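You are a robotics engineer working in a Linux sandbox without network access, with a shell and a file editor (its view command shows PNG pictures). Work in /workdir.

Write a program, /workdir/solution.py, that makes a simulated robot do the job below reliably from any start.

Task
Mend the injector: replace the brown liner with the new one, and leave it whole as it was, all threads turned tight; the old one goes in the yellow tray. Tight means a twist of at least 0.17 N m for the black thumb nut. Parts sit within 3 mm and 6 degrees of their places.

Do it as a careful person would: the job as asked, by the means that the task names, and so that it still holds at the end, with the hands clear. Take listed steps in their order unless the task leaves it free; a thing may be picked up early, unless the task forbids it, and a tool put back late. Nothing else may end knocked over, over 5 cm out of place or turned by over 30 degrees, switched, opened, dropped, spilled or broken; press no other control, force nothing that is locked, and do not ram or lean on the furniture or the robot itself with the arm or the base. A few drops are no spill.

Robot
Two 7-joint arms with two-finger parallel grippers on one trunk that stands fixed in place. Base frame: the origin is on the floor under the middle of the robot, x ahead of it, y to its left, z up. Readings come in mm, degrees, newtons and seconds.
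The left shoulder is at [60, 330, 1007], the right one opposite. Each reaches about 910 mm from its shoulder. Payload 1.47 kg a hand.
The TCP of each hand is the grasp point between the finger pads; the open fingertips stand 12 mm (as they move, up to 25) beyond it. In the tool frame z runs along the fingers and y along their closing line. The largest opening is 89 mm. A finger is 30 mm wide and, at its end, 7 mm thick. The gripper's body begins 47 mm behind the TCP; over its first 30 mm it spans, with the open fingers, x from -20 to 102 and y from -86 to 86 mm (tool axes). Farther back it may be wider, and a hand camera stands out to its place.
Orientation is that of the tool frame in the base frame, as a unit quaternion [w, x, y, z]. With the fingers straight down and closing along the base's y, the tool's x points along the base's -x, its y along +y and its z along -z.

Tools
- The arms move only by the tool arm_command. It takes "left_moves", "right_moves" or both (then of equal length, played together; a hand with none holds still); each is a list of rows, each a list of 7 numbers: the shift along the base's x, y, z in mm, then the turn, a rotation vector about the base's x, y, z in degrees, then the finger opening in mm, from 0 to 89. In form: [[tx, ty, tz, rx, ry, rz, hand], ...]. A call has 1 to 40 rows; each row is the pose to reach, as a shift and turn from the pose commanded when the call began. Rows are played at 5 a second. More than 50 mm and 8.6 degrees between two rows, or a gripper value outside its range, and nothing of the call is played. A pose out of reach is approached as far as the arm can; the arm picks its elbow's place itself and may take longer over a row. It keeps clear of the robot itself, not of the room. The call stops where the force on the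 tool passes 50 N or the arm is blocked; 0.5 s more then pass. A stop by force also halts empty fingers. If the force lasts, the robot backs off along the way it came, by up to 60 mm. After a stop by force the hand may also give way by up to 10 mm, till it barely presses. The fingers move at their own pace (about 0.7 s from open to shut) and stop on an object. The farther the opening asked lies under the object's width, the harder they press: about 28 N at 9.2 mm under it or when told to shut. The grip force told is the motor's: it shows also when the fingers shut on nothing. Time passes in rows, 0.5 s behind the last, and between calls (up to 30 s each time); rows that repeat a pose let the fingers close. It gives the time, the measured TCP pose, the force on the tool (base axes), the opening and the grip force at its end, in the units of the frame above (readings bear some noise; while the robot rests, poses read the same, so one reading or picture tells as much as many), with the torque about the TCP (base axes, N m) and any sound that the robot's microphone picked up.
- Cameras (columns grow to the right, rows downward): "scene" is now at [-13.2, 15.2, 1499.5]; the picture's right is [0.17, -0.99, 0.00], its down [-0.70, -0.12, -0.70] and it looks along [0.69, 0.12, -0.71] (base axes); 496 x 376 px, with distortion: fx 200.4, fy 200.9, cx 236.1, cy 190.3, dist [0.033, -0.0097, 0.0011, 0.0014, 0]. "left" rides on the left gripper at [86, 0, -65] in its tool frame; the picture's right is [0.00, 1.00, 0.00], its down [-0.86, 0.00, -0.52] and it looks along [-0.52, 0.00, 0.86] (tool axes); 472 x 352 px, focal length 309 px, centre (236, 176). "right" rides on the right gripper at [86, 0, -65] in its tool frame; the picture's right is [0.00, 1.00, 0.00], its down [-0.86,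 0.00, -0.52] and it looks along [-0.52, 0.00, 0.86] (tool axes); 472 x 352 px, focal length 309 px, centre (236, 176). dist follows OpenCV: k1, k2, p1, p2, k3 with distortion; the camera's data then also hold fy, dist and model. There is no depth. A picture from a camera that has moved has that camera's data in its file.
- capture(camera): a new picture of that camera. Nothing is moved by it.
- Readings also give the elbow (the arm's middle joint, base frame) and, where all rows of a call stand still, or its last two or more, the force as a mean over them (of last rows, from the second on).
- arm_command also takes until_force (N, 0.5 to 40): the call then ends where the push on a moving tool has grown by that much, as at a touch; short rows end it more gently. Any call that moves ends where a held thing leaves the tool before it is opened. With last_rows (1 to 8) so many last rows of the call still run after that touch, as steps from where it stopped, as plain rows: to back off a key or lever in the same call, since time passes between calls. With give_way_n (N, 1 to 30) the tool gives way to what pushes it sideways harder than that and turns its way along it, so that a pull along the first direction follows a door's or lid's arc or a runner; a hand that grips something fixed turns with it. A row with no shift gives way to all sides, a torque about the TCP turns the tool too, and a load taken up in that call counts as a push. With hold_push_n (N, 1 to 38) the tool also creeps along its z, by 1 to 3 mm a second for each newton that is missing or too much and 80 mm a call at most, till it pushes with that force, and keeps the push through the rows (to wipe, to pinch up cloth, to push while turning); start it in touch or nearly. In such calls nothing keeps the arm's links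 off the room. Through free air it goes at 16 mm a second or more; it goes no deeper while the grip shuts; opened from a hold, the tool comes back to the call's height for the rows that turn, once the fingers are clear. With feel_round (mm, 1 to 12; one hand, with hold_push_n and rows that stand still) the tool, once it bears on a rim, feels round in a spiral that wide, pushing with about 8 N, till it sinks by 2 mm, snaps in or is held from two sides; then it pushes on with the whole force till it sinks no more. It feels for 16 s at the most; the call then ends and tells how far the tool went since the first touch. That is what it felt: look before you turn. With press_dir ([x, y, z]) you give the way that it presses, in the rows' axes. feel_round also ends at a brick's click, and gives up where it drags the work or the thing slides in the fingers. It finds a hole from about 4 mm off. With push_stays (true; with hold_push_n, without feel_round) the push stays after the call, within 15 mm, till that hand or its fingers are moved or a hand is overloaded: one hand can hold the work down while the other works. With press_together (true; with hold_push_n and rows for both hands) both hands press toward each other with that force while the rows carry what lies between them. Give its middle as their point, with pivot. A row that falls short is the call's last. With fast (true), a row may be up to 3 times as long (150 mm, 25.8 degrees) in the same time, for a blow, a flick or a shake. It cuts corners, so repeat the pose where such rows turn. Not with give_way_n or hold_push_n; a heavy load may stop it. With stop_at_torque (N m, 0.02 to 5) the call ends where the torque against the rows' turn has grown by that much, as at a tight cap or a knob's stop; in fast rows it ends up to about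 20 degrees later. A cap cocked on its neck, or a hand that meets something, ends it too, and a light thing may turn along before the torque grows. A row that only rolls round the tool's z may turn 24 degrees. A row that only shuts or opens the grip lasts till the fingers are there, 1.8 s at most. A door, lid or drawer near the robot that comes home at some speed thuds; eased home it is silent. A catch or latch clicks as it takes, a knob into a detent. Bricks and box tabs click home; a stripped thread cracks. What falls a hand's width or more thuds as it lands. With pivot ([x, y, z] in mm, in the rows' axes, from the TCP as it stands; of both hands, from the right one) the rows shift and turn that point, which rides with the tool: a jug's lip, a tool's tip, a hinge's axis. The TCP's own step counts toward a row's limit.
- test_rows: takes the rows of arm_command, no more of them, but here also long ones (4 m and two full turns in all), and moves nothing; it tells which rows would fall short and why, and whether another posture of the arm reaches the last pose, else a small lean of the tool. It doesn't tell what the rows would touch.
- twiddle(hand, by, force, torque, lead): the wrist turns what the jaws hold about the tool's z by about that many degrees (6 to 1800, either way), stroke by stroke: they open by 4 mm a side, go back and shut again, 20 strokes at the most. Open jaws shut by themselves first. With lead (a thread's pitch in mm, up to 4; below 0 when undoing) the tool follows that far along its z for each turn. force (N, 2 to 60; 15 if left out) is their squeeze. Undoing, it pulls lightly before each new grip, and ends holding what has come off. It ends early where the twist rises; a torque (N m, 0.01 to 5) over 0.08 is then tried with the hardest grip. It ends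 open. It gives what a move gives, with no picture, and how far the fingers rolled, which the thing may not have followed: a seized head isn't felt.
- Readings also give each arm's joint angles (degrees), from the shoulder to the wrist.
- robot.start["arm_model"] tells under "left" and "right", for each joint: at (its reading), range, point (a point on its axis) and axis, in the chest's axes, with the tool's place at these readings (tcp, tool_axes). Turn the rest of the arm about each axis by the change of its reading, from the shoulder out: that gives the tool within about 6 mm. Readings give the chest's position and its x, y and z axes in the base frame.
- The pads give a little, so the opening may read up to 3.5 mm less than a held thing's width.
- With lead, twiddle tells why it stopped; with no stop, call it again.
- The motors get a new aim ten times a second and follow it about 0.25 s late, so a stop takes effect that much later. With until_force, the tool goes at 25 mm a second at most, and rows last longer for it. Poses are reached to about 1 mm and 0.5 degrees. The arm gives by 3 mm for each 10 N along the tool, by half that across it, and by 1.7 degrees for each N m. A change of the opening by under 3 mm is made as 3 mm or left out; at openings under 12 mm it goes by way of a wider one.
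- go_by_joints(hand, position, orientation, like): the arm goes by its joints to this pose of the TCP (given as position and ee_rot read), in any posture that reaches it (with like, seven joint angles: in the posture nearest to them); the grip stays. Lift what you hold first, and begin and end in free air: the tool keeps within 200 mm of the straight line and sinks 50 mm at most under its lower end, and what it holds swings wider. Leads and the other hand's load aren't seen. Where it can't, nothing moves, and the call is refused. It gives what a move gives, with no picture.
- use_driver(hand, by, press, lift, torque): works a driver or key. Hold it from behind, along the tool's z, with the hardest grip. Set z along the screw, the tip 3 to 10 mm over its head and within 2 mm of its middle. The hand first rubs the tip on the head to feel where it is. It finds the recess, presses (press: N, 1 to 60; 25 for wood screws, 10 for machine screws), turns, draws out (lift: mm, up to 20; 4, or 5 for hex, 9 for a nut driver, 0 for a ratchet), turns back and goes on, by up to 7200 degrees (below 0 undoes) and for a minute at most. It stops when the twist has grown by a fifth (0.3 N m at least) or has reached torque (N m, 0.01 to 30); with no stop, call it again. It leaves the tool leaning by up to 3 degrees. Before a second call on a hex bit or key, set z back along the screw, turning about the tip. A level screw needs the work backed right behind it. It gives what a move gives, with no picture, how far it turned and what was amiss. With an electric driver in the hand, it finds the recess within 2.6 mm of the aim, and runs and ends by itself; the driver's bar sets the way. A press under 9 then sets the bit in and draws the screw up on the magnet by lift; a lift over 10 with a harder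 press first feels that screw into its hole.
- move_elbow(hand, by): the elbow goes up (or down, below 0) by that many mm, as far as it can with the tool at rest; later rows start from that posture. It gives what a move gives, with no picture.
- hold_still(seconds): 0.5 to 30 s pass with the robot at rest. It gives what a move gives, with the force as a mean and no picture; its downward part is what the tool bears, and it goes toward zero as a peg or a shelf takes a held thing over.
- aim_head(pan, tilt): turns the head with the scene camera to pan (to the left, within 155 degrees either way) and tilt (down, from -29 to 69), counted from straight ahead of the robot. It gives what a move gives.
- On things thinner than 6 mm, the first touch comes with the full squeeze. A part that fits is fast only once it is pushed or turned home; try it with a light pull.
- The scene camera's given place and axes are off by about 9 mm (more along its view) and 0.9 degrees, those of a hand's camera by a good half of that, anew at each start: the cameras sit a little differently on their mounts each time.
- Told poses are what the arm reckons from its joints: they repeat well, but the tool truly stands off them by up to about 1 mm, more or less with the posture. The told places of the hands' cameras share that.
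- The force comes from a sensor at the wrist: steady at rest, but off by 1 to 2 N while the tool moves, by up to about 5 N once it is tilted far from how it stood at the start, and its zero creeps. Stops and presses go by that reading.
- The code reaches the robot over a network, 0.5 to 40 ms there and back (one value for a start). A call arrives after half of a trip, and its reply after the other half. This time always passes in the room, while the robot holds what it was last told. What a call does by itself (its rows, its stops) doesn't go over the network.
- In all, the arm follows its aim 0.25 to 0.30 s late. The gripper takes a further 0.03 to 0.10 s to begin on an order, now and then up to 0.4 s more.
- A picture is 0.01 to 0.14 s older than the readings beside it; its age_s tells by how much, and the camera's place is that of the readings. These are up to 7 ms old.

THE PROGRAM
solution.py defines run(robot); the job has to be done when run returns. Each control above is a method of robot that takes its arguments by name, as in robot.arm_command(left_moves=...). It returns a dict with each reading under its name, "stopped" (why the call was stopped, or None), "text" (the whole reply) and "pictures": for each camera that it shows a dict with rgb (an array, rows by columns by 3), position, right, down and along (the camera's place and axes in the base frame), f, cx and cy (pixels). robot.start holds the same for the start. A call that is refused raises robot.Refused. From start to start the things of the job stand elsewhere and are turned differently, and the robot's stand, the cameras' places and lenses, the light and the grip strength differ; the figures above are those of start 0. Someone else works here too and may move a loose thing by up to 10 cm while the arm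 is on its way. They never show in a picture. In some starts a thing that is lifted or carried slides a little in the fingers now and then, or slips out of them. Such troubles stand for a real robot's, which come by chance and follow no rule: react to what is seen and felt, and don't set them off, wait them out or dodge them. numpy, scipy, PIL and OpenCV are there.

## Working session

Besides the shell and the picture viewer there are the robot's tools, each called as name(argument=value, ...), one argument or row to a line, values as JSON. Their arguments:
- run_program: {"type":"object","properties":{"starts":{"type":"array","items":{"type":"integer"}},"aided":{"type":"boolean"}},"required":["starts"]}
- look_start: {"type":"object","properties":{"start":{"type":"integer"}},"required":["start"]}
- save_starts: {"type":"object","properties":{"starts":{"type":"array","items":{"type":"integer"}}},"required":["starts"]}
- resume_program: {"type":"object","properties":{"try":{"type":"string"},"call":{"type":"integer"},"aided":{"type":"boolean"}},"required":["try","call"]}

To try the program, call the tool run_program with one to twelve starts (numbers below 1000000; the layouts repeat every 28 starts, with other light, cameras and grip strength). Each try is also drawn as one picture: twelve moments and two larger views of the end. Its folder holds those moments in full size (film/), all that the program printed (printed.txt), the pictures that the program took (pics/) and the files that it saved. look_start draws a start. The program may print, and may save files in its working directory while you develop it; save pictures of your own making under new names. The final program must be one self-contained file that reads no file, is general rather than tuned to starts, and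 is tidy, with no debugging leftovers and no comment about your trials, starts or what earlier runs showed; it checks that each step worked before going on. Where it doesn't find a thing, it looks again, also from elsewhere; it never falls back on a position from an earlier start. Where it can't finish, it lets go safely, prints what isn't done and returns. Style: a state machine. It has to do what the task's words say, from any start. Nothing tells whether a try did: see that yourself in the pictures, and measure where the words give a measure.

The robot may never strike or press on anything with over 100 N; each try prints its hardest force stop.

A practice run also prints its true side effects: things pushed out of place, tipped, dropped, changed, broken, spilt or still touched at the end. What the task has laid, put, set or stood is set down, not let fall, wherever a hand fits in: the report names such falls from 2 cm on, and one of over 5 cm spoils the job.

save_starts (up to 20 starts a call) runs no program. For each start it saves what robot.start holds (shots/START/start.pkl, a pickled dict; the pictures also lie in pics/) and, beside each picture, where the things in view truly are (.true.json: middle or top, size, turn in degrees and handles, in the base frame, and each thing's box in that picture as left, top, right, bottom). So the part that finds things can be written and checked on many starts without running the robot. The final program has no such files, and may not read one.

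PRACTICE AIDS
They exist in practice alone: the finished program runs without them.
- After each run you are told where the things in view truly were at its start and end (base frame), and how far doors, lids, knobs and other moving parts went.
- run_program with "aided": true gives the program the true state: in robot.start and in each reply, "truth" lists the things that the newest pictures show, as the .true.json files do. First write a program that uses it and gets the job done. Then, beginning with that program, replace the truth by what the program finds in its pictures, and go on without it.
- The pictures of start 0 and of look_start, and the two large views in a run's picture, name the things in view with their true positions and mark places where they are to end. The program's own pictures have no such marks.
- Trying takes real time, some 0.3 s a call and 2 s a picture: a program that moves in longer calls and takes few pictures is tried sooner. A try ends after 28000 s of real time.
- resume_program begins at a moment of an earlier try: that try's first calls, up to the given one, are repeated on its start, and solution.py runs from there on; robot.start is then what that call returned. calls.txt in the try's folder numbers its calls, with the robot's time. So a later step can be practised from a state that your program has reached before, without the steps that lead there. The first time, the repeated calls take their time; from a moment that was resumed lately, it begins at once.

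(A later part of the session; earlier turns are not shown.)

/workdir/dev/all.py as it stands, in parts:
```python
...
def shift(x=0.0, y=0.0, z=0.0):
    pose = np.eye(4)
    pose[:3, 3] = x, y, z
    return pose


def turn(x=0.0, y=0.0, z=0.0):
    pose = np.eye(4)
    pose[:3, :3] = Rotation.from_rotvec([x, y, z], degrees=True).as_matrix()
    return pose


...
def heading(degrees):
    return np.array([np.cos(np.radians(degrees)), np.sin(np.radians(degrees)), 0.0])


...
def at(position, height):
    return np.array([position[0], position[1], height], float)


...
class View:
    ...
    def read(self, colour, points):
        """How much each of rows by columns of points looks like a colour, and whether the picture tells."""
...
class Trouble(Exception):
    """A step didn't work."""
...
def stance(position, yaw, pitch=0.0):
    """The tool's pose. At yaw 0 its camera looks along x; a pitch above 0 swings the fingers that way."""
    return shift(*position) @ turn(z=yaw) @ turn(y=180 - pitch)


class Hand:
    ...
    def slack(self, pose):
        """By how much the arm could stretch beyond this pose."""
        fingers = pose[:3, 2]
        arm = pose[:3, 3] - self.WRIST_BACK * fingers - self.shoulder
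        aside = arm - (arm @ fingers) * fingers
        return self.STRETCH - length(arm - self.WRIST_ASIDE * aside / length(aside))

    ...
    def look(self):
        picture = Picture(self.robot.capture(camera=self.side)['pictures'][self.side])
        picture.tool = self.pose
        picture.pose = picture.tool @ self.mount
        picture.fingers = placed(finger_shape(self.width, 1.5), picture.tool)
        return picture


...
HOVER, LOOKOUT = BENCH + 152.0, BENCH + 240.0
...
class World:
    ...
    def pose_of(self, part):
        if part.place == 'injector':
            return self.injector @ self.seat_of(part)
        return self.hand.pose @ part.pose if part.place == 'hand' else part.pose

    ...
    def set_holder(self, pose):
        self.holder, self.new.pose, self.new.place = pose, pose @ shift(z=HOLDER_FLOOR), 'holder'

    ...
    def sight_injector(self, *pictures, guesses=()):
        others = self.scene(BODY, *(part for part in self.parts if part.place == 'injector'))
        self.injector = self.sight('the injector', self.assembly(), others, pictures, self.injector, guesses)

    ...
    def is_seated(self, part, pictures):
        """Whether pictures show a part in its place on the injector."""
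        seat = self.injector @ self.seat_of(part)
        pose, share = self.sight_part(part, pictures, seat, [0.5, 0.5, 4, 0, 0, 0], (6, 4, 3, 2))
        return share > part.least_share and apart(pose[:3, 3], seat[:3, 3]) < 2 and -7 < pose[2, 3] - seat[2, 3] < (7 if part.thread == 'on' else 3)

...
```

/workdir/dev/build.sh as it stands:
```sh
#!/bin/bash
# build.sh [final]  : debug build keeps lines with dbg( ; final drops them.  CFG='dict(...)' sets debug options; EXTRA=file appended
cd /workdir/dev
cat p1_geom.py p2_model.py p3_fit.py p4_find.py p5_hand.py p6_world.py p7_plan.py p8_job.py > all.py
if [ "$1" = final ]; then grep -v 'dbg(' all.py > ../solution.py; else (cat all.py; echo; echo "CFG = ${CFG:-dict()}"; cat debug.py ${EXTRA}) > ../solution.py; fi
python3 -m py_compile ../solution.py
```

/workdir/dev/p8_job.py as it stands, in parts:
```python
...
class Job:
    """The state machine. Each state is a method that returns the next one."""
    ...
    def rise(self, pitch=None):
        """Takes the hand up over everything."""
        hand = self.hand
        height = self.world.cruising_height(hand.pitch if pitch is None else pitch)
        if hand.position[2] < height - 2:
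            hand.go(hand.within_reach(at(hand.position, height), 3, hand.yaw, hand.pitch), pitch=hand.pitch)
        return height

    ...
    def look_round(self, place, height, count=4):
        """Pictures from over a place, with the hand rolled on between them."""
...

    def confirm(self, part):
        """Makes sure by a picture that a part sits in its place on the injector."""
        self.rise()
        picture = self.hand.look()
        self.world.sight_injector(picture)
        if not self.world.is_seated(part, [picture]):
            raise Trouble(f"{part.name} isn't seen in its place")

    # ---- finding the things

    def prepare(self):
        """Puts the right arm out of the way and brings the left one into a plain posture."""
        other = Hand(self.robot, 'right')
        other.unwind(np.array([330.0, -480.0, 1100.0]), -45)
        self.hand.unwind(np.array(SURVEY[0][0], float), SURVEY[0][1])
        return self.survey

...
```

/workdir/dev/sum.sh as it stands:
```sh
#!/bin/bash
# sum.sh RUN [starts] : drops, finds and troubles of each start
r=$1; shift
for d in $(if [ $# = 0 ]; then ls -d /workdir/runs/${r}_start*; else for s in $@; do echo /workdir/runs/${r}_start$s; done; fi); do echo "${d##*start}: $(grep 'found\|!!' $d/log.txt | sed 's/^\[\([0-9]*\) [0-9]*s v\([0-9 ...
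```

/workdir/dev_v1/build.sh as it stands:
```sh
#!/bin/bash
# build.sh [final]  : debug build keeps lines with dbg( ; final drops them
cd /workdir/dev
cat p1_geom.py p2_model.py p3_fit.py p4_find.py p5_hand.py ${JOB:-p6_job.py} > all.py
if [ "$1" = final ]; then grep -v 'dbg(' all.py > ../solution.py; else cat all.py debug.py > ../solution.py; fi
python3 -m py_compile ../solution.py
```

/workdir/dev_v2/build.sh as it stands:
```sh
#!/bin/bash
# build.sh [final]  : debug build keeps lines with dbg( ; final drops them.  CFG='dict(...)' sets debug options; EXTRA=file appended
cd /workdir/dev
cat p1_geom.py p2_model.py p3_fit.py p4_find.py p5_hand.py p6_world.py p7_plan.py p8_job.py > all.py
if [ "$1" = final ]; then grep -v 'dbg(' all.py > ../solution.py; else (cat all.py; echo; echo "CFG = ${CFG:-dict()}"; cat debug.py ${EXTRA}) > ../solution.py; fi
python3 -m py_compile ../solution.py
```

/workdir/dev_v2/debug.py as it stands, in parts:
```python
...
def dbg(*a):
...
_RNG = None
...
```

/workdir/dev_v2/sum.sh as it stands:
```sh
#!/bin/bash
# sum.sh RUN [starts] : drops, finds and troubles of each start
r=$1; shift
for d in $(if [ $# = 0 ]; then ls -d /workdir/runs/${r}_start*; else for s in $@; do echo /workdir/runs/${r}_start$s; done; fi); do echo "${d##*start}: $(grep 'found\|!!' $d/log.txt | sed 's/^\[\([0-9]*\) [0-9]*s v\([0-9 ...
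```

```bash
cd /workdir/dev; cat p3_fit.py p4_find.py
```

```text
# ---------------------------------------------------------------- pictures and fitting shapes to them

class Picture:
    """A picture with its camera's pose (x right, y down, z along the view)."""

    def __init__(self, data):
        self.rgb = np.asarray(data['rgb'], np.float32)
        self.focal = np.array([data['f'], data.get('fy', data['f'])], float)
        self.centre = np.array([data['cx'], data['cy']], float)
        self.dist = np.array(data.get('dist', np.zeros(5)), float)
        self.told = shift(*data['position'])
        axes = np.stack([data['right'], data['down'], data['along']], 1)
        self.told[:3, :3] = Rotation.from_matrix(axes).as_matrix()
        self.pose = self.told
        self.tool = None
        self.fingers = []

    def pixels(self, local):
        """Pixel places of points given in the camera's own frame."""
        x, y = (local[..., axis] / np.maximum(local[..., 2], 1.0) for axis in (0, 1))
        k1, k2, p1, p2, _ = self.dist
        r2 = np.minimum(x * x + y * y, 4.0)
        gain = 1 + k1 * r2 + k2 * r2 * r2
        bent = np.stack([x * gain + 2 * p1 * x * y + p2 * (r2 + 2 * x * x),
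                         y * gain + p1 * (r2 + 2 * y * y) + 2 * p2 * x * y], -1)
        return bent * self.focal + self.centre + PIXEL_ORIGIN

    def project(self, points):
        return self.pixels(apply(inverse(self.pose), points))

    def rays(self, pixels):
        flat = (np.asarray(pixels, float) - self.centre - PIXEL_ORIGIN) / self.focal
        return np.c_[flat, np.ones(len(flat))] @ self.pose[:3, :3].T

    def inside(self, pixels, margin=0.0):
        size = np.array(self.rgb.shape[1::-1]) - 1
        return ((pixels >= margin) & (pixels <= size - margin)).all(-1)

    def sample(self, pixels):
        pixels = pixels.astype(np.float32)
        return cv2.remap(self.rgb, pixels[..., 0], pixels[..., 1], cv2.INTER_LINEAR, borderMode=cv2.BORDER_REPLICATE)


def cast(picture, pixels, scene):
    """For each pixel, the index in the scene (a list of prisms with poses) of what it shows, or -1, and its depth."""
    rays, eye = picture.rays(pixels), picture.pose[:3, 3]
    depths = np.full((len(scene) + 1, len(rays)), 1e6)
    for index, (prism, pose) in enumerate(scene):
        grow = 0.05 if prism.low == prism.high else 0.0
        back = inverse(pose)
        depths[index + 1] = prism.entry(apply(back, eye), rays @ back[:3, :3].T, grow)
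    return depths.argmin(0) - 1, depths.min(0)


def placed(shape, pose):
    return [(prism, pose) for prism in shape]


def distance_to(scene, points):
    """How far each point is from the nearest prism of the scene; below 0 inside it."""
    return np.min([prism.distance(apply(inverse(pose), points)) for prism, pose in scene], 0)


def edge_samples(picture, shape, pose, others, spacing):
    """Where the shape's outline should show with clear contrast: its points in the shape's frame, the
    outward direction in the picture and the expected step of colour."""
    scene = placed(shape, pose) + others + picture.fingers
    eye = apply(inverse(pose), picture.pose[:3, 3])
    found = [(index, *prism.silhouette(eye, spacing)) for index, prism in enumerate(shape)]
    owner = np.concatenate([np.full(len(points), index) for index, points, _ in found])
    points, tangents = (np.vstack([item[k] for item in found]) for k in (1, 2))
    pixels = picture.project(apply(pose, points))
    along = picture.project(apply(pose, points + 0.1 * tangents)) - pixels
    along /= np.linalg.norm(along, axis=1)[:, None] + 1e-9
    outward = np.stack([along[:, 1], -along[:, 0]], 1)
    middles = picture.project(apply(pose, np.array([prism.middle for prism in shape])))[owner]
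    outward *= np.sign(((pixels - middles) * outward).sum(1))[:, None]
    probes = [pixels + outward * offset for offset in (-0.3, -2.0, 0.3, 3.0)]
    shown = cast(picture, np.vstack(probes), scene)[0].reshape(4, -1)
    names = np.array([prism.colour for prism, _ in scene] + ['bench'])[shown]
    keep = picture.inside(pixels, 4) & (shown[0] == owner) & (names[1] == names[0]) & (names[2] == names[3])
    steps = np.array([CONTRAST.get(pair, np.zeros(3)) for pair in zip(names[0], names[3])]).reshape(-1, 3)
    keep &= steps.any(1)
    return points[keep], outward[keep], steps[keep]


def find_edges(picture, pixels, outward, steps, radius):
    """How far outward of each pixel the edge lies, and how strong it is."""
    offsets = np.arange(-radius - 1, radius + 1.01, 0.5)
    along = np.stack([-outward[:, 1], outward[:, 0]], 1)
    line = pixels[:, None] + outward[:, None] * offsets[None, :, None]
    colours = sum(picture.sample(line + along[:, None] * side) for side in (-1, 0, 1)) / 3
    profile = (colours * steps[:, None]).sum(2)
    slope = profile[:, 2:] - profile[:, :-2]
    nearness = 1 - 0.3 * (offsets[2:-2] / radius) ** 2
    best = (slope[:, 1:-1] * nearness).argmax(1) + 1
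    before, peak, after = (slope[np.arange(len(best)), best + k] for k in (-1, 0, 1))
    fine = np.clip(0.5 * (after - before) / np.maximum(2 * peak - before - after, 1e-6), -1, 1)
    return offsets[best + 1] + 0.5 * fine, peak


def fit_edges(items, sigmas, radii, spacing=2.5, leeway=1.0):
    """Finds the numbers that lay the shapes' outlines on the pictures' edges.

    Each item is (picture, shape, others, locate); locate(numbers) gives the camera's pose and the
    shape's. The numbers start at zero and are held there loosely by their sigmas. Returns them and, for
    each item, how many of its outline's points lie within the leeway (pixels) of an edge, and how many were tried."""
    sigmas = np.array(sigmas, float)
    numbers = np.zeros(len(sigmas))

    def pixels_of(picture, locate, points, values):
        camera, pose = locate(values)
        return picture.pixels(apply(inverse(camera) @ pose, points))

    for radius in radii:
        rows, misses, weights, owners = [], [], [], []
        for index, (picture, shape, others, locate) in enumerate(items):
            picture.pose, pose = locate(numbers)
            points, outward, steps = edge_samples(picture, shape, pose, others, spacing)
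            if len(points):
                pixels = pixels_of(picture, locate, points, numbers)
                miss, strength = find_edges(picture, pixels, outward, steps, radius)
                moved = [pixels_of(picture, locate, points, numbers + 0.01 * unit) for unit in np.eye(len(numbers))]
                rows.append(np.stack([((new - pixels) * outward).sum(1) / 0.01 for new in moved], 1))
                misses.append(miss)
                weights.append(np.clip((strength - WEAK_EDGE) / (2 * WEAK_EDGE), 0, 1))
                owners.append(np.full(len(points), index))
        if not rows:
            return numbers, [(0, 0)] * len(items)
        jacobian, miss, weight, owner = np.vstack(rows), *map(np.concatenate, (misses, weights, owners))
        step = np.zeros(len(numbers))
        for scale in np.geomspace(radius, max(0.5, radius / 6), 6):
            trust = weight / (1 + ((miss - jacobian @ step) / scale) ** 2) ** 2
            step = np.linalg.solve(jacobian.T * trust @ jacobian + np.diag(sigmas ** -2),
                                   jacobian.T @ (trust * miss) - numbers / sigmas ** 2)
        numbers = numbers + step
    good = (np.abs(miss - jacobian @ step) < leeway) & (weight > 0)
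    return numbers, [(good[owner == k].sum(), (owner == k).sum()) for k in range(len(items))]


def pooled(marks):
    """The share and the count of points on an edge, over all pictures of a fit."""
    count, total = np.sum(marks, 0)
    return count / max(total, 1), int(count)


def best_of(choices):
    """Of tuples that begin with their merit, the one with the most."""
    return max(choices, key=lambda choice: choice[0])


# ---------------------------------------------------------------- finding things by colour

def colour_maps(picture):
    """For each colour, how much each pixel looks like it (0 to 1), judged against the bench's white."""
    rgb = cv2.GaussianBlur(picture.rgb, (0, 0), 0.6)
    flat = rgb[::3, ::3].reshape(-1, 3)
    level = flat.mean(1)
    white = np.median(flat[(level >= np.percentile(level, 70)) & (level <= np.percentile(level, 92))], 0)
    red, green, blue = np.moveaxis(rgb / white, 2, 0)
    light = (red + green + blue) / 3
    spread = np.maximum(np.maximum(red, green), blue) - np.minimum(np.minimum(red, green), blue)

    def ramp(value, low, high):
        return np.clip((value - low) / (high - low), 0, 1).astype(np.float32)

    cool = (np.minimum(green, blue) - red) / (light + 0.1)
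    warm, ruddy = ((red - other) / (light + 0.1) for other in (blue, green))
    pale = ramp(cv2.GaussianBlur((blue - green) / (light + 0.1), (0, 0), 0.8), 0.008, 0.022) * ramp(light, 1.0, 0.9)
    smooth = cv2.medianBlur(light.astype(np.float32), 5)
    even = smooth / cv2.dilate(smooth, np.ones((15, 15), np.uint8)).clip(0.1)
    return {'teal': ramp(cool, 0.04, 0.12) * ramp(light, 0.65, 0.5) * ramp(np.abs(green - blue), 0.14, 0.08),
            'yellow': ramp((np.minimum(red, green) - blue) / (light + 0.1), 0.3, 0.5),
            'green': cv2.morphologyEx(ramp((green - np.maximum(red, blue)) / (light + 0.1), 0.1, 0.22), cv2.MORPH_CLOSE, np.ones((13, 13))),
            'blue': ramp((blue - red) / (light + 0.1), 0.08, 0.3) * ramp(blue - green, 0.0, 0.05),
            'brown': ramp(warm, 0.06, 0.13) * ramp(warm, 0.74, 0.62) * ramp(ruddy, 0.03, 0.08) * ramp(red, 0.72, 0.6),
            'black': ramp(light, 0.48, 0.36) * ramp(spread / (light + 0.1), 0.2, 0.12),
            'grey': np.maximum(pale, ramp(light, 0.52, 0.42)) * ramp(spread / (light + 0.1), 0.2, 0.14),
            'bench': ramp(light, 0.6, 0.72) * ramp(spread, 0.18, 0.12),
            'even': ramp(even, 0.82, 0.88)}


class View:
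    """A picture's colours, and how much of it the fingers and the known things cover."""

    def __init__(self, picture, scene):
        self.picture, self.maps = picture, colour_maps(picture)
        rows, columns = picture.rgb.shape[:2]
        pixels = np.stack(np.meshgrid(np.arange(0.5, columns, 2), np.arange(0.5, rows, 2)), -1)
        scene = list(scene) + picture.fingers
        shown, depth = (values.reshape(pixels.shape[:2]) for values in cast(picture, pixels.reshape(-1, 2), scene))
        self.names = np.array([prism.colour for prism, _ in scene] + ['unknown'])[shown]
        self.depth = depth.astype(np.float32)
        self.free = {}

    def read(self, colour, points):
        """How much each of rows by columns of points looks like a colour, and whether the picture tells."""
        local = apply(inverse(self.picture.pose), points)
        pixels = self.picture.pixels(local).astype(np.float32)
        if colour not in self.free:
            self.free[colour] = cv2.erode(self.depth * ~np.isin(self.names, [colour, 'finger']), np.ones((3, 3), np.uint8))
        free = cv2.remap(self.free[colour], pixels / 2 - 0.25, None, cv2.INTER_NEAREST)
        return cv2.remap(self.maps[colour], pixels, None, cv2.INTER_LINEAR), (local[..., 2] > 20) & (local[..., 2] < free + 3)


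class Plan:
    """The colours of several pictures, laid over the part of the bench that the hand can work on."""
    CELL = 2.0
    XS, YS = np.arange(330, 900, CELL), np.arange(-480, 680, CELL)
    GRID = np.stack([*np.meshgrid(XS, YS, indexing='ij'), np.zeros((len(XS), len(YS)))], -1)

    def __init__(self, pictures, scene=()):
        self.scene = list(scene)
        self.views = [View(picture, scene) for picture in pictures]

    @classmethod
    def cells(cls, points):
        """The grid's indices of points."""
        return tuple(np.clip(np.round((points[..., axis] - values[0]) / cls.CELL).astype(int), 0, len(values) - 1)
                     for axis, values in enumerate((cls.XS, cls.YS)))

    def presence(self, colour, points, strict=0.0, untold=0.0):
        """How much points look like a colour: the pictures' mean or, the stricter, the least of them."""
        values, told = (np.array(stack) for stack in zip(*(view.read(colour, points) for view in self.views)))
        mean = (values * told).sum(0) / np.maximum(told.sum(0), 1)
        least = np.where(told, values, 1).min(0)
        return np.where(told.any(0), mean + strict * (least - mean), untold).astype(np.float32)

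    def layer(self, colour, height):
        return self.presence(colour, self.GRID + height * UP)

    def find_slab(self, colour, long, wide, height):
        """The best match of a coloured rectangle with bench round it: its score and its pose on the bench."""
        inner = self.layer(colour, BENCH + height)
        outer = self.layer('bench', BENCH + height) - inner
        span = np.arange(-60, 61) * self.CELL
        dx, dy = np.meshgrid(span, span, indexing='ij')
        best = (-1.0, None)
        for yaw in np.arange(0, 180, 4.0):
            c, s, _ = heading(yaw)
            gap = np.maximum(np.abs(dx * c + dy * s) - long / 2, np.abs(dy * c - dx * s) - wide / 2)
            bands = [((gap > low) & (gap < high)).astype(np.float32) for low, high in ((-24, -1), (1, 12))]
            score = sum(cv2.filter2D(image, -1, band / band.sum(), borderType=cv2.BORDER_CONSTANT)
                        for image, band in zip((1.4 * inner, 0.6 * outer), bands)) / 2
            cell = np.unravel_index(score.argmax(), score.shape)
            if score[cell] > best[0]:
                best = (float(score[cell]), shift(*at(self.GRID[cell], BENCH)) @ turn(z=yaw))
        return best

    def find_rod(self, colour, low, high):
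        """The best match of a thin upright rod between two heights: its score and its pose on the bench."""
        stack = [self.layer(colour, BENCH + height) for height in np.linspace(low, high, 6)]
        thin = [image - cv2.morphologyEx(image, cv2.MORPH_OPEN, np.ones((11, 11), np.uint8)) for image in stack]
        score = cv2.GaussianBlur(0.5 * (np.mean(thin, 0) + np.min(thin, 0)), (0, 0), 0.8)
        cell = np.unravel_index(score.argmax(), score.shape)
        return float(score[cell]), shift(*at(self.GRID[cell], BENCH))

    def room(self, place):
        """For each cell of the bench round a place: how far it is from anything, and from the bench's edge."""
        bare = (self.layer('bench', BENCH) > 0.5) & (self.layer('even', BENCH) > 0.62)
        bare = cv2.morphologyEx(cv2.medianBlur(bare.astype(np.uint8), 3), cv2.MORPH_OPEN, np.ones((9, 9), np.uint8))
        labels = cv2.connectedComponents(bare, connectivity=4)[1]
        near = np.linalg.norm(self.GRID - at(place, 0), axis=2) < 130
        bare = (labels == np.bincount(labels[near & (bare > 0)]).argmax()).astype(np.uint8)
        bench = cv2.fillConvexPoly(bare.copy(), cv2.convexHull(cv2.findNonZero(bare)), 1)
        return [cv2.distanceTransform(np.pad(mask, 1), cv2.DIST_L2, 5)[1:-1, 1:-1] * self.CELL for mask in (bare, bench)]

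    def find_specks(self, colour, width, liking):
        """Places of small things of a colour that lie on the bench or on the known things, the likeliest first.
        The liking tells for each cell what is added to its score."""
        ground = self.GRID + BENCH * UP
        for prism, pose in self.scene:
            if tilt_of(pose) < 5 and prism.colour != 'steel':
                local = apply(inverse(pose), ground)
                over = prism.distance(local * [1, 1, 0] + prism.high * UP) < 1e-6
                ground[over, 2] = np.maximum(ground[over, 2], pose[2, 3] + prism.high)
        heights = np.array([3.0, 9.0, 16.0, 24.0, 32.0, 42.0, 54.0, 68.0, 82.0, 96.0, 110.0])
        ceiling = cv2.dilate(ground[..., 2], np.ones((51, 51), np.uint8)) - ground[..., 2] + 55
        scores = []
        for height in heights:
            image = self.presence(colour, ground + height * UP, 0.5)
            image -= cv2.morphologyEx(image, cv2.MORPH_OPEN, np.ones((21, 21), np.uint8))
            scores.append(cv2.GaussianBlur(image, (0, 0), width / self.CELL / 4) * (height < ceiling) - 0.002 * height)
        levels, score = np.argmax(scores, 0), np.max(scores, 0)
        score = np.where(score > 0.25, score + liking, -np.inf)
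        while np.isfinite(score.max()):
            cell = np.unravel_index(score.argmax(), score.shape)
            dbg('speck', ground[cell] + heights[levels[cell]] * UP, score[cell] - liking[cell], liking[cell])
            yield ground[cell] + heights[levels[cell]] * UP
            score[np.linalg.norm(self.GRID - self.GRID[cell], axis=2) < 45] = -np.inf

    def find_poses(self, shape, colour, spot, tilt):
        """The two best poses in which a shape, resting on something, fills what the pictures show round a spot. The
        spot lies on the shape's part of the given colour. The shape has the given tilt or, with None, any."""
        random = np.random.default_rng(0)
        solids = [prism for prism in shape if prism.low < prism.high]
        marked, corners = [prism for prism in solids if prism.colour == colour][-1], corners_of(solids)
        cloud = random.uniform(corners.min(0) - 4, corners.max(0) + 4, (20000, 3))
        gaps = np.array([prism.distance(cloud) for prism in solids])
        gap, names = gaps.min(0), np.array([prism.colour for prism in solids])[gaps.argmin(0)]
        beside = (np.min([prism.distance(cloud * [1, 1, 0] + prism.middle * UP) for prism in solids], 0) > 1.5) | (names == colour)
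        probes = [(name, weight / len(set(names)), cloud[(names == name) & chosen][:70]) for name in sorted(set(names))
                  for weight, chosen in ((1.0, (gap > -2) & (gap < -0.5)), (-0.7, (gap > 1.5) & (gap < 4) & beside))]
        probes.append((colour, 0.3, at(marked.middle, 0) + np.outer([marked.low + 2, marked.high - 2], UP)))
        near = [item for item in self.scene if distance_to([item], spot) < 90] + placed(WORKTOP, shift(z=BENCH))

        def score(turns, places):
            def lay(points):
                return np.einsum('nij,mj->nmi', turns.as_matrix(), points - marked.middle) + places[:, None]
            fill = sum(weight * self.presence(name, lay(points), 0.5, 0.4).mean(1) for name, weight, points in probes)
            return fill - 0.03 * np.abs(distance_to(near, lay(corners[::2])).min(1))

        count, freedom = (3000, np.ones(3)) if tilt is None else (300, UP)
        turns = Rotation.from_rotvec(random.normal(size=(count, 3)) * 3 * freedom) * Rotation.from_euler('x', tilt or 0, degrees=True)
        along = random.uniform(-0.4, 0.4, count) * (marked.high - marked.low)
        places = spot + random.normal(size=(count, 3)) * 3 + turns.apply(np.outer(along, UP))
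        scores = score(turns, places)
        for scale, count in zip(np.geomspace(1.2, 0.08, 90), np.geomspace(min(count, 600), 40, 90).astype(int)):
            best = np.argsort(-scores)[:count]
            turns, places, scores = turns[best], places[best], scores[best]
            steps = random.normal(size=(count, 7)) * scale * random.random((count, 3)).repeat([3, 3, 1], 1)
            new_turns = Rotation.from_rotvec(0.5 * steps[:, :3] * freedom) * turns
            new_places = places + 7 * steps[:, 3:6] + turns.apply(np.outer(steps[:, 6] * (marked.high - marked.low) / 2, UP))
            new_scores = score(new_turns, new_places)
            better = (new_scores > scores)[:, None]
            turns = Rotation.from_quat(np.where(better, new_turns.as_quat(), turns.as_quat()))
            places, scores = np.where(better, new_places, places), np.maximum(new_scores, scores)
        poses = [shift(*places[k]) @ turn(*turns[k].as_rotvec(degrees=True)) @ shift(*-marked.middle) for k in np.argsort(-scores)]
        return poses[:1] + [pose for pose in poses if abs(pose[:3, 2] @ poses[0][:3, 2]) < 0.9][:1]
```

```bash
cd /workdir/dev; python3 - <<'EOF'
p='p8_job.py'; s=open(p).read()
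old=s[s.index("    def confirm(self, part):"):s.index("    # ---- finding the things")]
new='''    def confirm(self, part):
        """Makes sure that a part sits in its place on the injector: by a picture or, if that leaves a doubt, by four."""
        hand, world = self.hand, self.world
        self.rise()
        for doubt in (False, True):
            pictures = self.look_round(world.pose_of(part)[:3, 3], HOVER) if doubt else [hand.look()]
            world.sight_injector(*pictures)
            if world.is_seated(part, pictures):
                return
        raise Trouble(f"{part.name} isn't seen in its place")

'''
s=s.replace(old,new); open(p,'w').write(s)
EOF
cat > x_move.py <<'EOF'

_decide = Job.decide
_M = {}
def decide(self):
    state = _decide(self); w = self.world
    if 'plan' not in _M:
        options = [(k, 'take') for k in range(6)] + [(k, 'fit') for k in (0, 2, 3, 5)] + [(1, 'unscrew'), (0, 'screw'), (1, 'tighten')]
        options = [o for o in options if o not in ((0, 'take'), (1, 'take'), (5, 'take'))]
        _M['plan'] = {(5, 'take'): 'holder', (4, 'discard'): 'tray'}
        for i in _RNG.choice(len(options), 2, replace=False): _M['plan'][options[i]] = 'injector'
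    what = _M['plan'].pop((w.parts.index(self.part), state.__name__), None) if self.part else None
    if what:
        d = _RNG.choice([15, 25, 40, 70, 100]) * heading(_RNG.uniform(0, 360)); a = _RNG.uniform(-15, 15)
        pose = shift(*d) @ getattr(w, what) @ turn(z=a)
        if what == 'injector' and self.hand.slack(stance(at(pose[:3, 3], HOVER), 0)) < 55: pose = shift(*-2 * d) @ pose
        dbg('!! MOVE', what, d, a)
        if what == 'holder': w.set_holder(pose)
        else: setattr(w, what, pose)
    return state
Job.decide = decide
EOF
CFG="dict(cap=2000)" EXTRA=x_move.py ./build.sh && echo built
```

```text
built
```

run_program(
  starts=[1,3,6,8,10,13,16,22],
  aided=true,
)

```text
start 1: the program ran to its end; ended at 844 s after 440 calls; force stops 0; side effects: none; picture: runs/029_start1/film.png
truly, at the start (base frame, mm): injector body middle [589.0, 226.0, 799.0], turned -63.0 degrees; new liner middle [634.0, 410.0, 793.0], turned -107.0 degrees; injector head middle [589.0, 226.0, 844.0], turned -63.0 degrees; black thumb nut middle [569.0, 266.0, 846.0], turned -63.0 degrees; black thumb nut middle [609.0, 186.0, 846.0], turned -63.0 degrees; split scrap top [609.0, -14.0, 754.0], turned -54.0 degrees; yellow tray middle [609.0, -14.0, 762.0], turned -54.0 degrees; liner holder middle [634.0, 410.0, 767.0], turned -107.0 degrees; headspace cap middle [855.0, -60.0, 821.0], turned -90.0 degrees; headspace cap middle [863.0, -112.0, 821.0], turned -90.0 degrees; headspace cap middle [855.0, -164.0, 821.0], turned -90.0 degrees; headspace vial middle [855.0, -60.0, 787.0], turned -90.0 degrees; headspace vial middle [863.0, -112.0, 787.0], turned -90.0 degrees; headspace vial middle [855.0, -164.0, 787.0], turned -90.0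 degrees; vial cap middle [854.0, 0.0, 782.0], turned -90.0 degrees; sample vial middle [854.0, 0.0, 768.0], turned -90.0 degrees
truly, at the end (base frame, mm): injector body middle [589.0, 226.0, 799.0], turned -63.0 degrees; injector head middle [589.0, 225.0, 844.0], turned -62.0 degrees; black thumb nut middle [568.0, 266.0, 846.0], turned 11.0 degrees; black thumb nut middle [609.0, 186.0, 846.0], turned 101.0 degrees; brown liner middle [623.0, -12.0, 757.0], turned 103.0 degrees; split scrap top [610.0, -14.0, 754.0], turned -54.0 degrees; liner holder middle [634.0, 410.0, 767.0], turned -107.0 degrees
The injector is mended.

start 3: the program ran to its end; ended at 825 s after 433 calls; force stops 0; side effects: none; picture: runs/029_start3/film.png
truly, at the start (base frame, mm): injector body middle [567.0, 80.0, 799.0], turned -83.0 degrees; new liner middle [683.0, 311.0, 793.0], turned -95.0 degrees; injector head middle [567.0, 80.0, 844.0], turned -83.0 degrees; black thumb nut middle [561.0, 125.0, 846.0], turned -83.0 degrees; black thumb nut middle [572.0, 36.0, 846.0], turned -83.0 degrees; split scrap top [643.0, -135.0, 754.0], turned -94.0 degrees; liner holder middle [683.0, 311.0, 767.0], turned -95.0 degrees; yellow tray middle [643.0, -135.0, 762.0], turned -94.0 degrees
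truly, at the end (base frame, mm): injector body middle [566.0, 80.0, 799.0], turned -84.0 degrees; injector head middle [566.0, 81.0, 844.0], turned -84.0 degrees; black thumb nut middle [561.0, 125.0, 846.0], turned 20.0 degrees; black thumb nut middle [571.0, 36.0, 846.0], turned -56.0 degrees; split scrap top [643.0, -135.0, 754.0], turned -94.0 degrees; liner holder middle [683.0, 311.0, 767.0], turned -95.0 degrees
The injector is mended.

start 6: the program ran to its end; ended at 906 s after 470 calls; force stops 0; side effects: none; picture: runs/029_start6/film.png
truly, at the start (base frame, mm): injector body middle [520.0, 132.0, 799.0], turned -51.0 degrees; new liner middle [598.0, 370.0, 793.0], turned -81.0 degrees; injector head middle [520.0, 132.0, 844.0], turned -51.0 degrees; black thumb nut middle [492.0, 166.0, 846.0], turned -51.0 degrees; black thumb nut middle [549.0, 97.0, 846.0], turned -51.0 degrees; split scrap top [571.0, -70.0, 754.0], turned -85.0 degrees; liner holder middle [598.0, 370.0, 767.0], turned -81.0 degrees; yellow tray middle [571.0, -70.0, 762.0], turned -85.0 degrees; injector leaflet middle [818.0, 338.0, 883.0], turned -85.0 degrees
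truly, at the end (base frame, mm): injector body middle [520.0, 132.0, 799.0], turned -51.0 degrees; injector head middle [520.0, 132.0, 844.0], turned -51.0 degrees; black thumb nut middle [492.0, 167.0, 846.0], turned 20.0 degrees; black thumb nut middle [548.0, 97.0, 846.0], turned -32.0 degrees; brown liner middle [583.0, -63.0, 757.0], turned 96.0 degrees; split scrap top [572.0, -70.0, 754.0], turned -85.0 degrees; liner holder middle [597.0, 370.0, 767.0], turned -81.0 degrees
The injector is mended.

start 8: the program ran to its end; ended at 868 s after 450 calls; force stops 0; side effects: none; picture: runs/029_start8/film.png
truly, at the start (base frame, mm): injector body middle [549.0, 195.0, 799.0], turned -63.0 degrees; new liner middle [640.0, 364.0, 793.0], turned -101.0 degrees; injector head middle [549.0, 195.0, 844.0], turned -63.0 degrees; black thumb nut middle [529.0, 235.0, 846.0], turned -63.0 degrees; black thumb nut middle [569.0, 154.0, 846.0], turned -63.0 degrees; split scrap top [614.0, -70.0, 754.0], turned -100.0 degrees; yellow tray middle [614.0, -70.0, 762.0], turned -100.0 degrees; liner holder middle [640.0, 364.0, 767.0], turned -101.0 degrees
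truly, at the end (base frame, mm): injector body middle [548.0, 195.0, 799.0], turned -64.0 degrees; injector head middle [549.0, 195.0, 844.0], turned -64.0 degrees; black thumb nut middle [529.0, 236.0, 846.0], turned 53.0 degrees; black thumb nut middle [568.0, 155.0, 846.0], turned 129.0 degrees; brown liner middle [628.0, -76.0, 757.0], turned -94.0 degrees; split scrap top [614.0, -70.0, 754.0], turned -100.0 degrees; liner holder middle [640.0, 364.0, 767.0], turned -101.0 degrees
The injector is mended.

start 10: the program ran to its end; ended at 1051 s after 521 calls; force stops 0; side effects: none; picture: runs/029_start10/film.png
truly, at the start (base frame, mm): injector body middle [582.0, 39.0, 799.0], turned -55.0 degrees; new liner middle [592.0, 268.0, 793.0], turned -109.0 degrees; injector head middle [582.0, 39.0, 844.0], turned -55.0 degrees; black thumb nut middle [556.0, 76.0, 846.0], turned -55.0 degrees; black thumb nut middle [608.0, 2.0, 846.0], turned -55.0 degrees; split scrap top [581.0, -136.0, 754.0], turned -98.0 degrees; liner holder middle [592.0, 268.0, 767.0], turned -109.0 degrees; injector leaflet middle [833.0, 213.0, 883.0], turned -80.0 degrees; yellow tray middle [581.0, -136.0, 762.0], turned -98.0 degrees
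truly, at the end (base frame, mm): injector body middle [582.0, 40.0, 799.0], turned -55.0 degrees; injector head middle [582.0, 41.0, 844.0], turned -55.0 degrees; black thumb nut middle [640.0, 140.0, 760.0], turned -159.0 degrees; brown liner middle [595.0, -137.0, 757.0], turned 77.0 degrees; split scrap top [581.0, -136.0, 754.0], turned -98.0 degrees; liner holder middle [592.0, 268.0, 767.0], turned -109.0 degrees
Not done: the first thumb nut is not in its place; the secon

start 13: the program ran to its end; ended at 934 s after 478 calls; force stops 0; side effects: none; picture: runs/029_start13/film.png
truly, at the start (base frame, mm): injector body middle [609.0, 43.0, 799.0], turned -115.0 degrees; new liner middle [582.0, 202.0, 793.0], turned -96.0 degrees; injector head middle [609.0, 43.0, 844.0], turned -115.0 degrees; black thumb nut middle [627.0, 84.0, 846.0], turned -115.0 degrees; black thumb nut middle [590.0, 3.0, 846.0], turned -115.0 degrees; split scrap top [584.0, -238.0, 754.0], turned -115.0 degrees; liner holder middle [582.0, 202.0, 767.0], turned -96.0 degrees; yellow tray middle [584.0, -238.0, 762.0], turned -115.0 degrees
truly, at the end (base frame, mm): injector body middle [609.0, 43.0, 799.0], turned -115.0 degrees; injector head middle [609.0, 42.0, 844.0], turned -115.0 degrees; black thumb nut middle [628.0, 84.0, 846.0], turned 47.0 degrees; black thumb nut middle [591.0, 2.0, 846.0], turned -108.0 degrees; brown liner middle [592.0, -249.0, 757.0], turned -137.0 degrees; split scrap top [584.0, -239.0, 754.0], turned -115.0 degrees; liner holder middle [582.0, 202.0, 767.0], turned -96.0 degrees
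The injector is mended.

start 16: the program ran to its end; ended at 910 s after 474 calls; force stops 0; side effects: none; picture: runs/029_start16/film.png
truly, at the start (base frame, mm): injector body middle [599.0, 65.0, 799.0], turned -127.0 degrees; new liner middle [684.0, 251.0, 793.0], turned -107.0 degrees; injector head middle [599.0, 65.0, 844.0], turned -127.0 degrees; black thumb nut middle [626.0, 101.0, 846.0], turned -127.0 degrees; black thumb nut middle [572.0, 29.0, 846.0], turned -127.0 degrees; split scrap top [625.0, -183.0, 754.0], turned -82.0 degrees; yellow tray middle [625.0, -183.0, 762.0], turned -82.0 degrees; liner holder middle [684.0, 251.0, 767.0], turned -107.0 degrees
truly, at the end (base frame, mm): injector body middle [599.0, 66.0, 799.0], turned -127.0 degrees; injector head middle [600.0, 66.0, 844.0], turned -127.0 degrees; black thumb nut middle [626.0, 102.0, 846.0], turned 157.0 degrees; black thumb nut middle [572.0, 29.0, 846.0], turned -21.0 degrees; split scrap top [625.0, -183.0, 754.0], turned -83.0 degrees; liner holder middle [684.0, 251.0, 767.0], turned -107.0 degrees
The injector is mended.

start 22: the program ran to its end; ended at 861 s after 444 calls; force stops 0; side effects: none; picture: runs/029_start22/film.png
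truly, at the start (base frame, mm): injector body middle [592.0, 59.0, 799.0], turned -60.0 degrees; new liner middle [613.0, 314.0, 793.0], turned -114.0 degrees; injector head middle [592.0, 59.0, 844.0], turned -60.0 degrees; black thumb nut middle [569.0, 97.0, 846.0], turned -60.0 degrees; black thumb nut middle [614.0, 20.0, 846.0], turned -60.0 degrees; split scrap top [586.0, -159.0, 754.0], turned -98.0 degrees; yellow tray middle [586.0, -159.0, 762.0], turned -98.0 degrees; liner holder middle [613.0, 314.0, 767.0], turned -114.0 degrees
truly, at the end (base frame, mm): injector body middle [592.0, 59.0, 799.0], turned -60.0 degrees; injector head middle [592.0, 59.0, 844.0], turned -60.0 degrees; black thumb nut middle [570.0, 98.0, 846.0], turned 16.0 degrees; black thumb nut middle [614.0, 20.0, 846.0], turned 103.0 degrees; brown liner middle [600.0, -162.0, 757.0], turned 77.0 degrees; split scrap top [586.0, -159.0, 754.0], turned -98.0 degrees; liner holder middle [613.0, 314.0, 767.0], turned -114.0 degrees
The injector is mended.
```

```bash
cd /workdir/dev; ./sum.sh 029 | cut -c1-900; echo; sed -n '/MOVE injector/,$p' ../runs/029_start10/log.txt | tail -75 | cut -c1-150
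```

```text
1: 127v14 MOVE injector [-73 -67 0 ] -8|130v15 take: injector isn't where it was|161v24 MOVE tray [ 7 -23 0 ] -4|166v25 discard: tray isn't where it was|191v32 MOVE holder [-30 -25 0 ] 8|204v38 take: new liner isn't where it was|294v56 MOVE injector [ -2 -69 0 ] -13|299v57 fit: injector isn't where it was|440v77 The injector is mended|
10: 139v15 MOVE tray [70 2 0 ] -7|144v16 discard: tray isn't where it was|168v23 MOVE holder [-34 -61 0 ] -6|181v29 take: new liner isn't where it was|254v43 MOVE injector [13 6 0 ] -2|258v44 fit: injector isn't where it was|290v52 MOVE injector [-70 -0 0 ] 10|294v53 fit: injector isn't where it was|295v53 recover: slip|330v69 first thumb nut astray [843 112 764] 49 175|406v105 first thumb nut astray [729 540 761] 90 -90|518v157 search: first thumb nut isn't where hand can get at it|521v157 Not done: first thumb nut is not in its place; second thumb nu|
13: 100v12 MOVE injector [37 13 0 ] 8|103v13 take: injector isn't where it was|154v30 head bench [470 129 768 ] 0 0|177v32 MOVE tray [12 7 0 ] 9|195v35 MOVE holder [ 4 -69 0 ] -2|208v41 take: new liner isn't where it was|319v61 MOVE injector [ 2 -100 0 ] -11|322v62 screw: injector isn't where it was|478v84 The injector is mended|
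16: 139v21 head bench [560 189 768 ] 0 0|165v23 MOVE tray [69 5 0 ] -10|169v24 discard: tray isn't where it was|193v31 MOVE holder [-5 39 0 ] -0|206v37 take: new liner isn't where it was|254v47 MOVE injector [-21 -66 0 ] 14|258v48 fit: injector isn't where it was|428v72 MOVE injector [-13 -21 0 ] -10|430v73 tighten: injector isn't where it was|474v85 The injector is mended|
22: 134v15 MOVE tray [ -6 -13 0 ] -6|138v16 discard: tray isn't where it was|162v23 MOVE holder [-27 -64 0 ] -0|175v29 take: new liner isn't where it was|265v47 MOVE injector [11 -9 0 ] -7|269v48 fit: injector isn't where it was|386v64 MOVE injector [-4 14 0 ] 9|388v65 tighten: injector isn't where it was|444v77 The injector is mended|
3: 140v15 MOVE tray [90 41 0 ] -4|144v16 discard: tray isn't where it was|168v23 MOVE holder [ 6 13 0 ] 0|178v25 MOVE injector [-21 97 0 ] 7|183v26 fit: injector isn't where it was|386v54 MOVE injector [15 36 0 ] 13|388v55 tighten: injector isn't where it was|433v67 The injector is mended|
6: 120v13 MOVE injector [ 35 -60 0 ] -14|124v14 take: injector isn't where it was|168v24 MOVE tray [-13 5 0 ] -0|184v27 MOVE holder [13 5 0 ] -5|197v33 take: new liner isn't where it was|244v43 MOVE injector [ -7 -39 0 ] 5|248v44 fit: injector isn't where it was|470v72 The injector is mended|
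8: 97v12 MOVE injector [ 58 -38 0 ] -4|100v13 take: injector isn't where it was|158v24 MOVE tray [ 94 -34 0 ] 10|162v25 discard: tray isn't where it was|186v32 MOVE holder [-28 -28 0 ] 13|199v38 take: new liner isn't where it was|268v52 MOVE injector [ 18 -35 0 ] 7|272v53 fit: injector isn't where it was|450v77 The injector is mended|

[483 950s v141] fit 90.0 0.0 -0.27 0.81
[483 950s v141] the first thumb nut lost [-1.6  1.3 -0.6  0.   0.  -0. ] 0.04 3
[483 950s v141] fit 90.0 0.0 -2.05 0.72
[483 950s v141] the first thumb nut lost [-2.1 -3.6 -1.  -0.   0.  -0.3] 0.26 7
[483 950s v141] fit 180.0 0.26 -4.95 0.5
[483 950s v141] the first thumb nut lost [-2.2  1.3  0.   0.  -0.2  0.6] 0.09 6
[483 950s v141] fit 95.94 0.09 -2.55 0.8
[483 950s v141] the first thumb nut lost [-4.5 -1.4 -0.6  0.2 -0.1  0.3] 0.1 5
[483 950s v141] fit 94.93 0.0 -4.0 0.5
[494 980s v145] again rod 0.14 [586. 166. 750.]
[494 980s v145] speck [370. 278. 774.] 0.94 -0.23
[502 994s v149] speck [500. 130. 782.] 0.28 -1.97
[502 994s v149] the first thumb nut lost [ 1.5  2.5 -0.7 -0.   0.  -0.1] 0.39 27
[502 994s v149] fit 0.0 0.39 -0.8 0.11
[502 994s v149] the first thumb nut lost [ 1.7  2.  -0.2  0.   0.   0.3] 0.47 30
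[502 994s v149] fit 49.0 0.47 -0.08 0.89
[502 994s v149] the first thumb nut lost [-1.5  1.2 -1.4 -0.  -0.   0.3] 0.38 25
[502 994s v149] fit 49.0 0.38 -1.4 0.08
[502 994s v149] the first thumb nut lost [ 0.3  1.  -0.3 -0.   0.  -1.8] 0.36 27
[502 994s v149] fit 90.0 0.36 -0.43 0.42
[502 994s v149] the first thumb nut lost [-2.   2.4 -1.9  0.  -0.   0.9] 0.46 32
[502 994s v149] fit 90.0 0.46 -1.61 0.04
[502 994s v149] the first thumb nut lost [ 3.5 -4.7  3.9  0.   0.   0. ] 0.16 9
[502 994s v149] fit 180.0 0.16 1.18 0.0
[502 994s v149] the first thumb nut lost [-2.9  3.8 -3.3  1.6  2.7  2. ] 0.5 33
[502 994s v149] fit 66.76 0.5 -3.39 0.0
[502 994s v149] the first thumb nut lost [-0.8  3.3 -2.7 -4.6 -0.2  0.3] 0.55 36
[502 994s v149] fit 63.37 0.55 -2.66 0.0
[502 994s v149] speck [572.  106.  814.5] 0.71 -0.1
[510 1010s v153] the injector [-0.1  0.1  0. ] 0.04 0.97 943
[510 1010s v153] the first thumb nut lost [ 0.4 -0.9 -1.3  0.   0.  -0. ] 0.26 66
[510 1010s v153] the second thumb nut bench [-0. -0. -0.  0. -0.  0.] 0.96 217
[510 1010s v153] speck [590.   70.  792.5] 0.25 -0.4
[510 1010s v153] the first thumb nut lost [-2.7 -2.3 -0.6  0.  -0.  -0.4] 0.15 7
[510 1010s v153] fit 0.0 0.15 -3.64 0.5
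[510 1010s v153] the first thumb nut lost [-1.  -1.  -0.3  0.   0.  -0. ] 0.11 9
[510 1010s v153] fit 49.0 0.11 -10.11 0.62
[510 1010s v153] the first thumb nut lost [-0.1  0.6 -0.2 -0.  -0.   0. ] 0.17 8
[510 1010s v153] fit 49.0 0.17 0.39 0.5
[510 1010s v153] the first thumb nut lost [-2.3 -0.5 -1.1  0.  -0.  -1.2] 0.1 12
[510 1010s v153] fit 90.0 0.1 -2.97 0.6
[510 1010s v153] the first thumb nut lost [-3.  -1.   0.8  0.   0.   0.8] 0.08 5
[510 1010s v153] fit 90.0 0.0 -0.66 0.34
[510 1010s v153] the first thumb nut lost [-1.9 -0.4  0.4 -0.   0.   0.1] 0.15 14
[510 1010s v153] fit 180.0 0.15 -6.38 0.88
[510 1010s v153] the first thumb nut lost [-1.8 -1.1  0.7  0.8  0.3  1. ] 0.06 5
[510 1010s v153] fit 93.07 0.0 -1.45 0.63
[510 1010s v153] the first thumb nut lost [-1.2 -1.5 -0.4  1.  -1.4 -0.6] 0.11 14
[510 1010s v153] fit 93.11 0.11 -2.86 0.57
[510 1010s v153] speck [526.  98. 759.] 0.35 -0.05
[518 1030s v157] the injector [ 0. -0.  0.] -0.04 0.97 817
[518 1030s v157] the first thumb nut lost [-0.6  0.9  3.  -0.  -0.  -0. ] 0.19 44
[518 1030s v157] speck [568.  30. 829.] 0.25 -0.8
[518 1030s v157] the first thumb nut lost [-0.7 -1.   0.8 -0.  -0.   0.3] 0.25 21
[518 1030s v157] fit 0.0 0.25 -4.6 0.9
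[518 1030s v157] the first thumb nut lost [ 0.2  1.6 -0.2 -0.  -0.  -0.7] 0.13 10
[518 1030s v157] fit 49.0 0.13 -5.91 0.93
[518 1030s v157] the first thumb nut lost [ 1.2  0.2 -1.   0.   0.   1.9] 0.17 23
[518 1030s v157] fit 49.0 0.17 -5.56 1.0
[518 1030s v157] the first thumb nut lost [0.8 1.2 0.9 0.  0.  0.9] 0.31 15
[518 1030s v157] fit 90.0 0.31 -4.46 0.66
[518 1030s v157] the first thumb nut lost [-1.1  1.6 -0.5 -0.   0.  -2.5] 0.21 11
[518 1030s v157] fit 90.0 0.21 -4.47 0.58
[518 1030s v157] the first thumb nut lost [-0.3 -0.9  0.2 -0.   0.   0.2] 0.25 22
[518 1030s v157] fit 180.0 0.25 -4.02 0.95
[518 1030s v157] the first thumb nut lost [ 2.9 -3.   0.6 -0.4  0.7  0.4] 0.28 20
[518 1030s v157] fit 3.06 0.28 -3.82 0.54
[518 1030s v157] the first thumb nut lost [ 2.1  3.5 -0.2  2.7 -4.   2.1] 0.23 9
[518 1030s v157] fit 70.93 0.23 -4.93 0.5
[518 1030s v157] speck [406. 306. 804.] 0.48 -0.25
[518 1030s v157] !! search: the first thumb nut isn't found where the hand can get at it
[518 1030s v157] == give_up the first thumb nut
[521 1051s v157] == report None
[521 1051s v157] !! Not done: the first thumb nut is not in its place; the second thumb nut is not in its place; the first thumb nut has not been tigh
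[521 1051s v157] real time 1154 s
```

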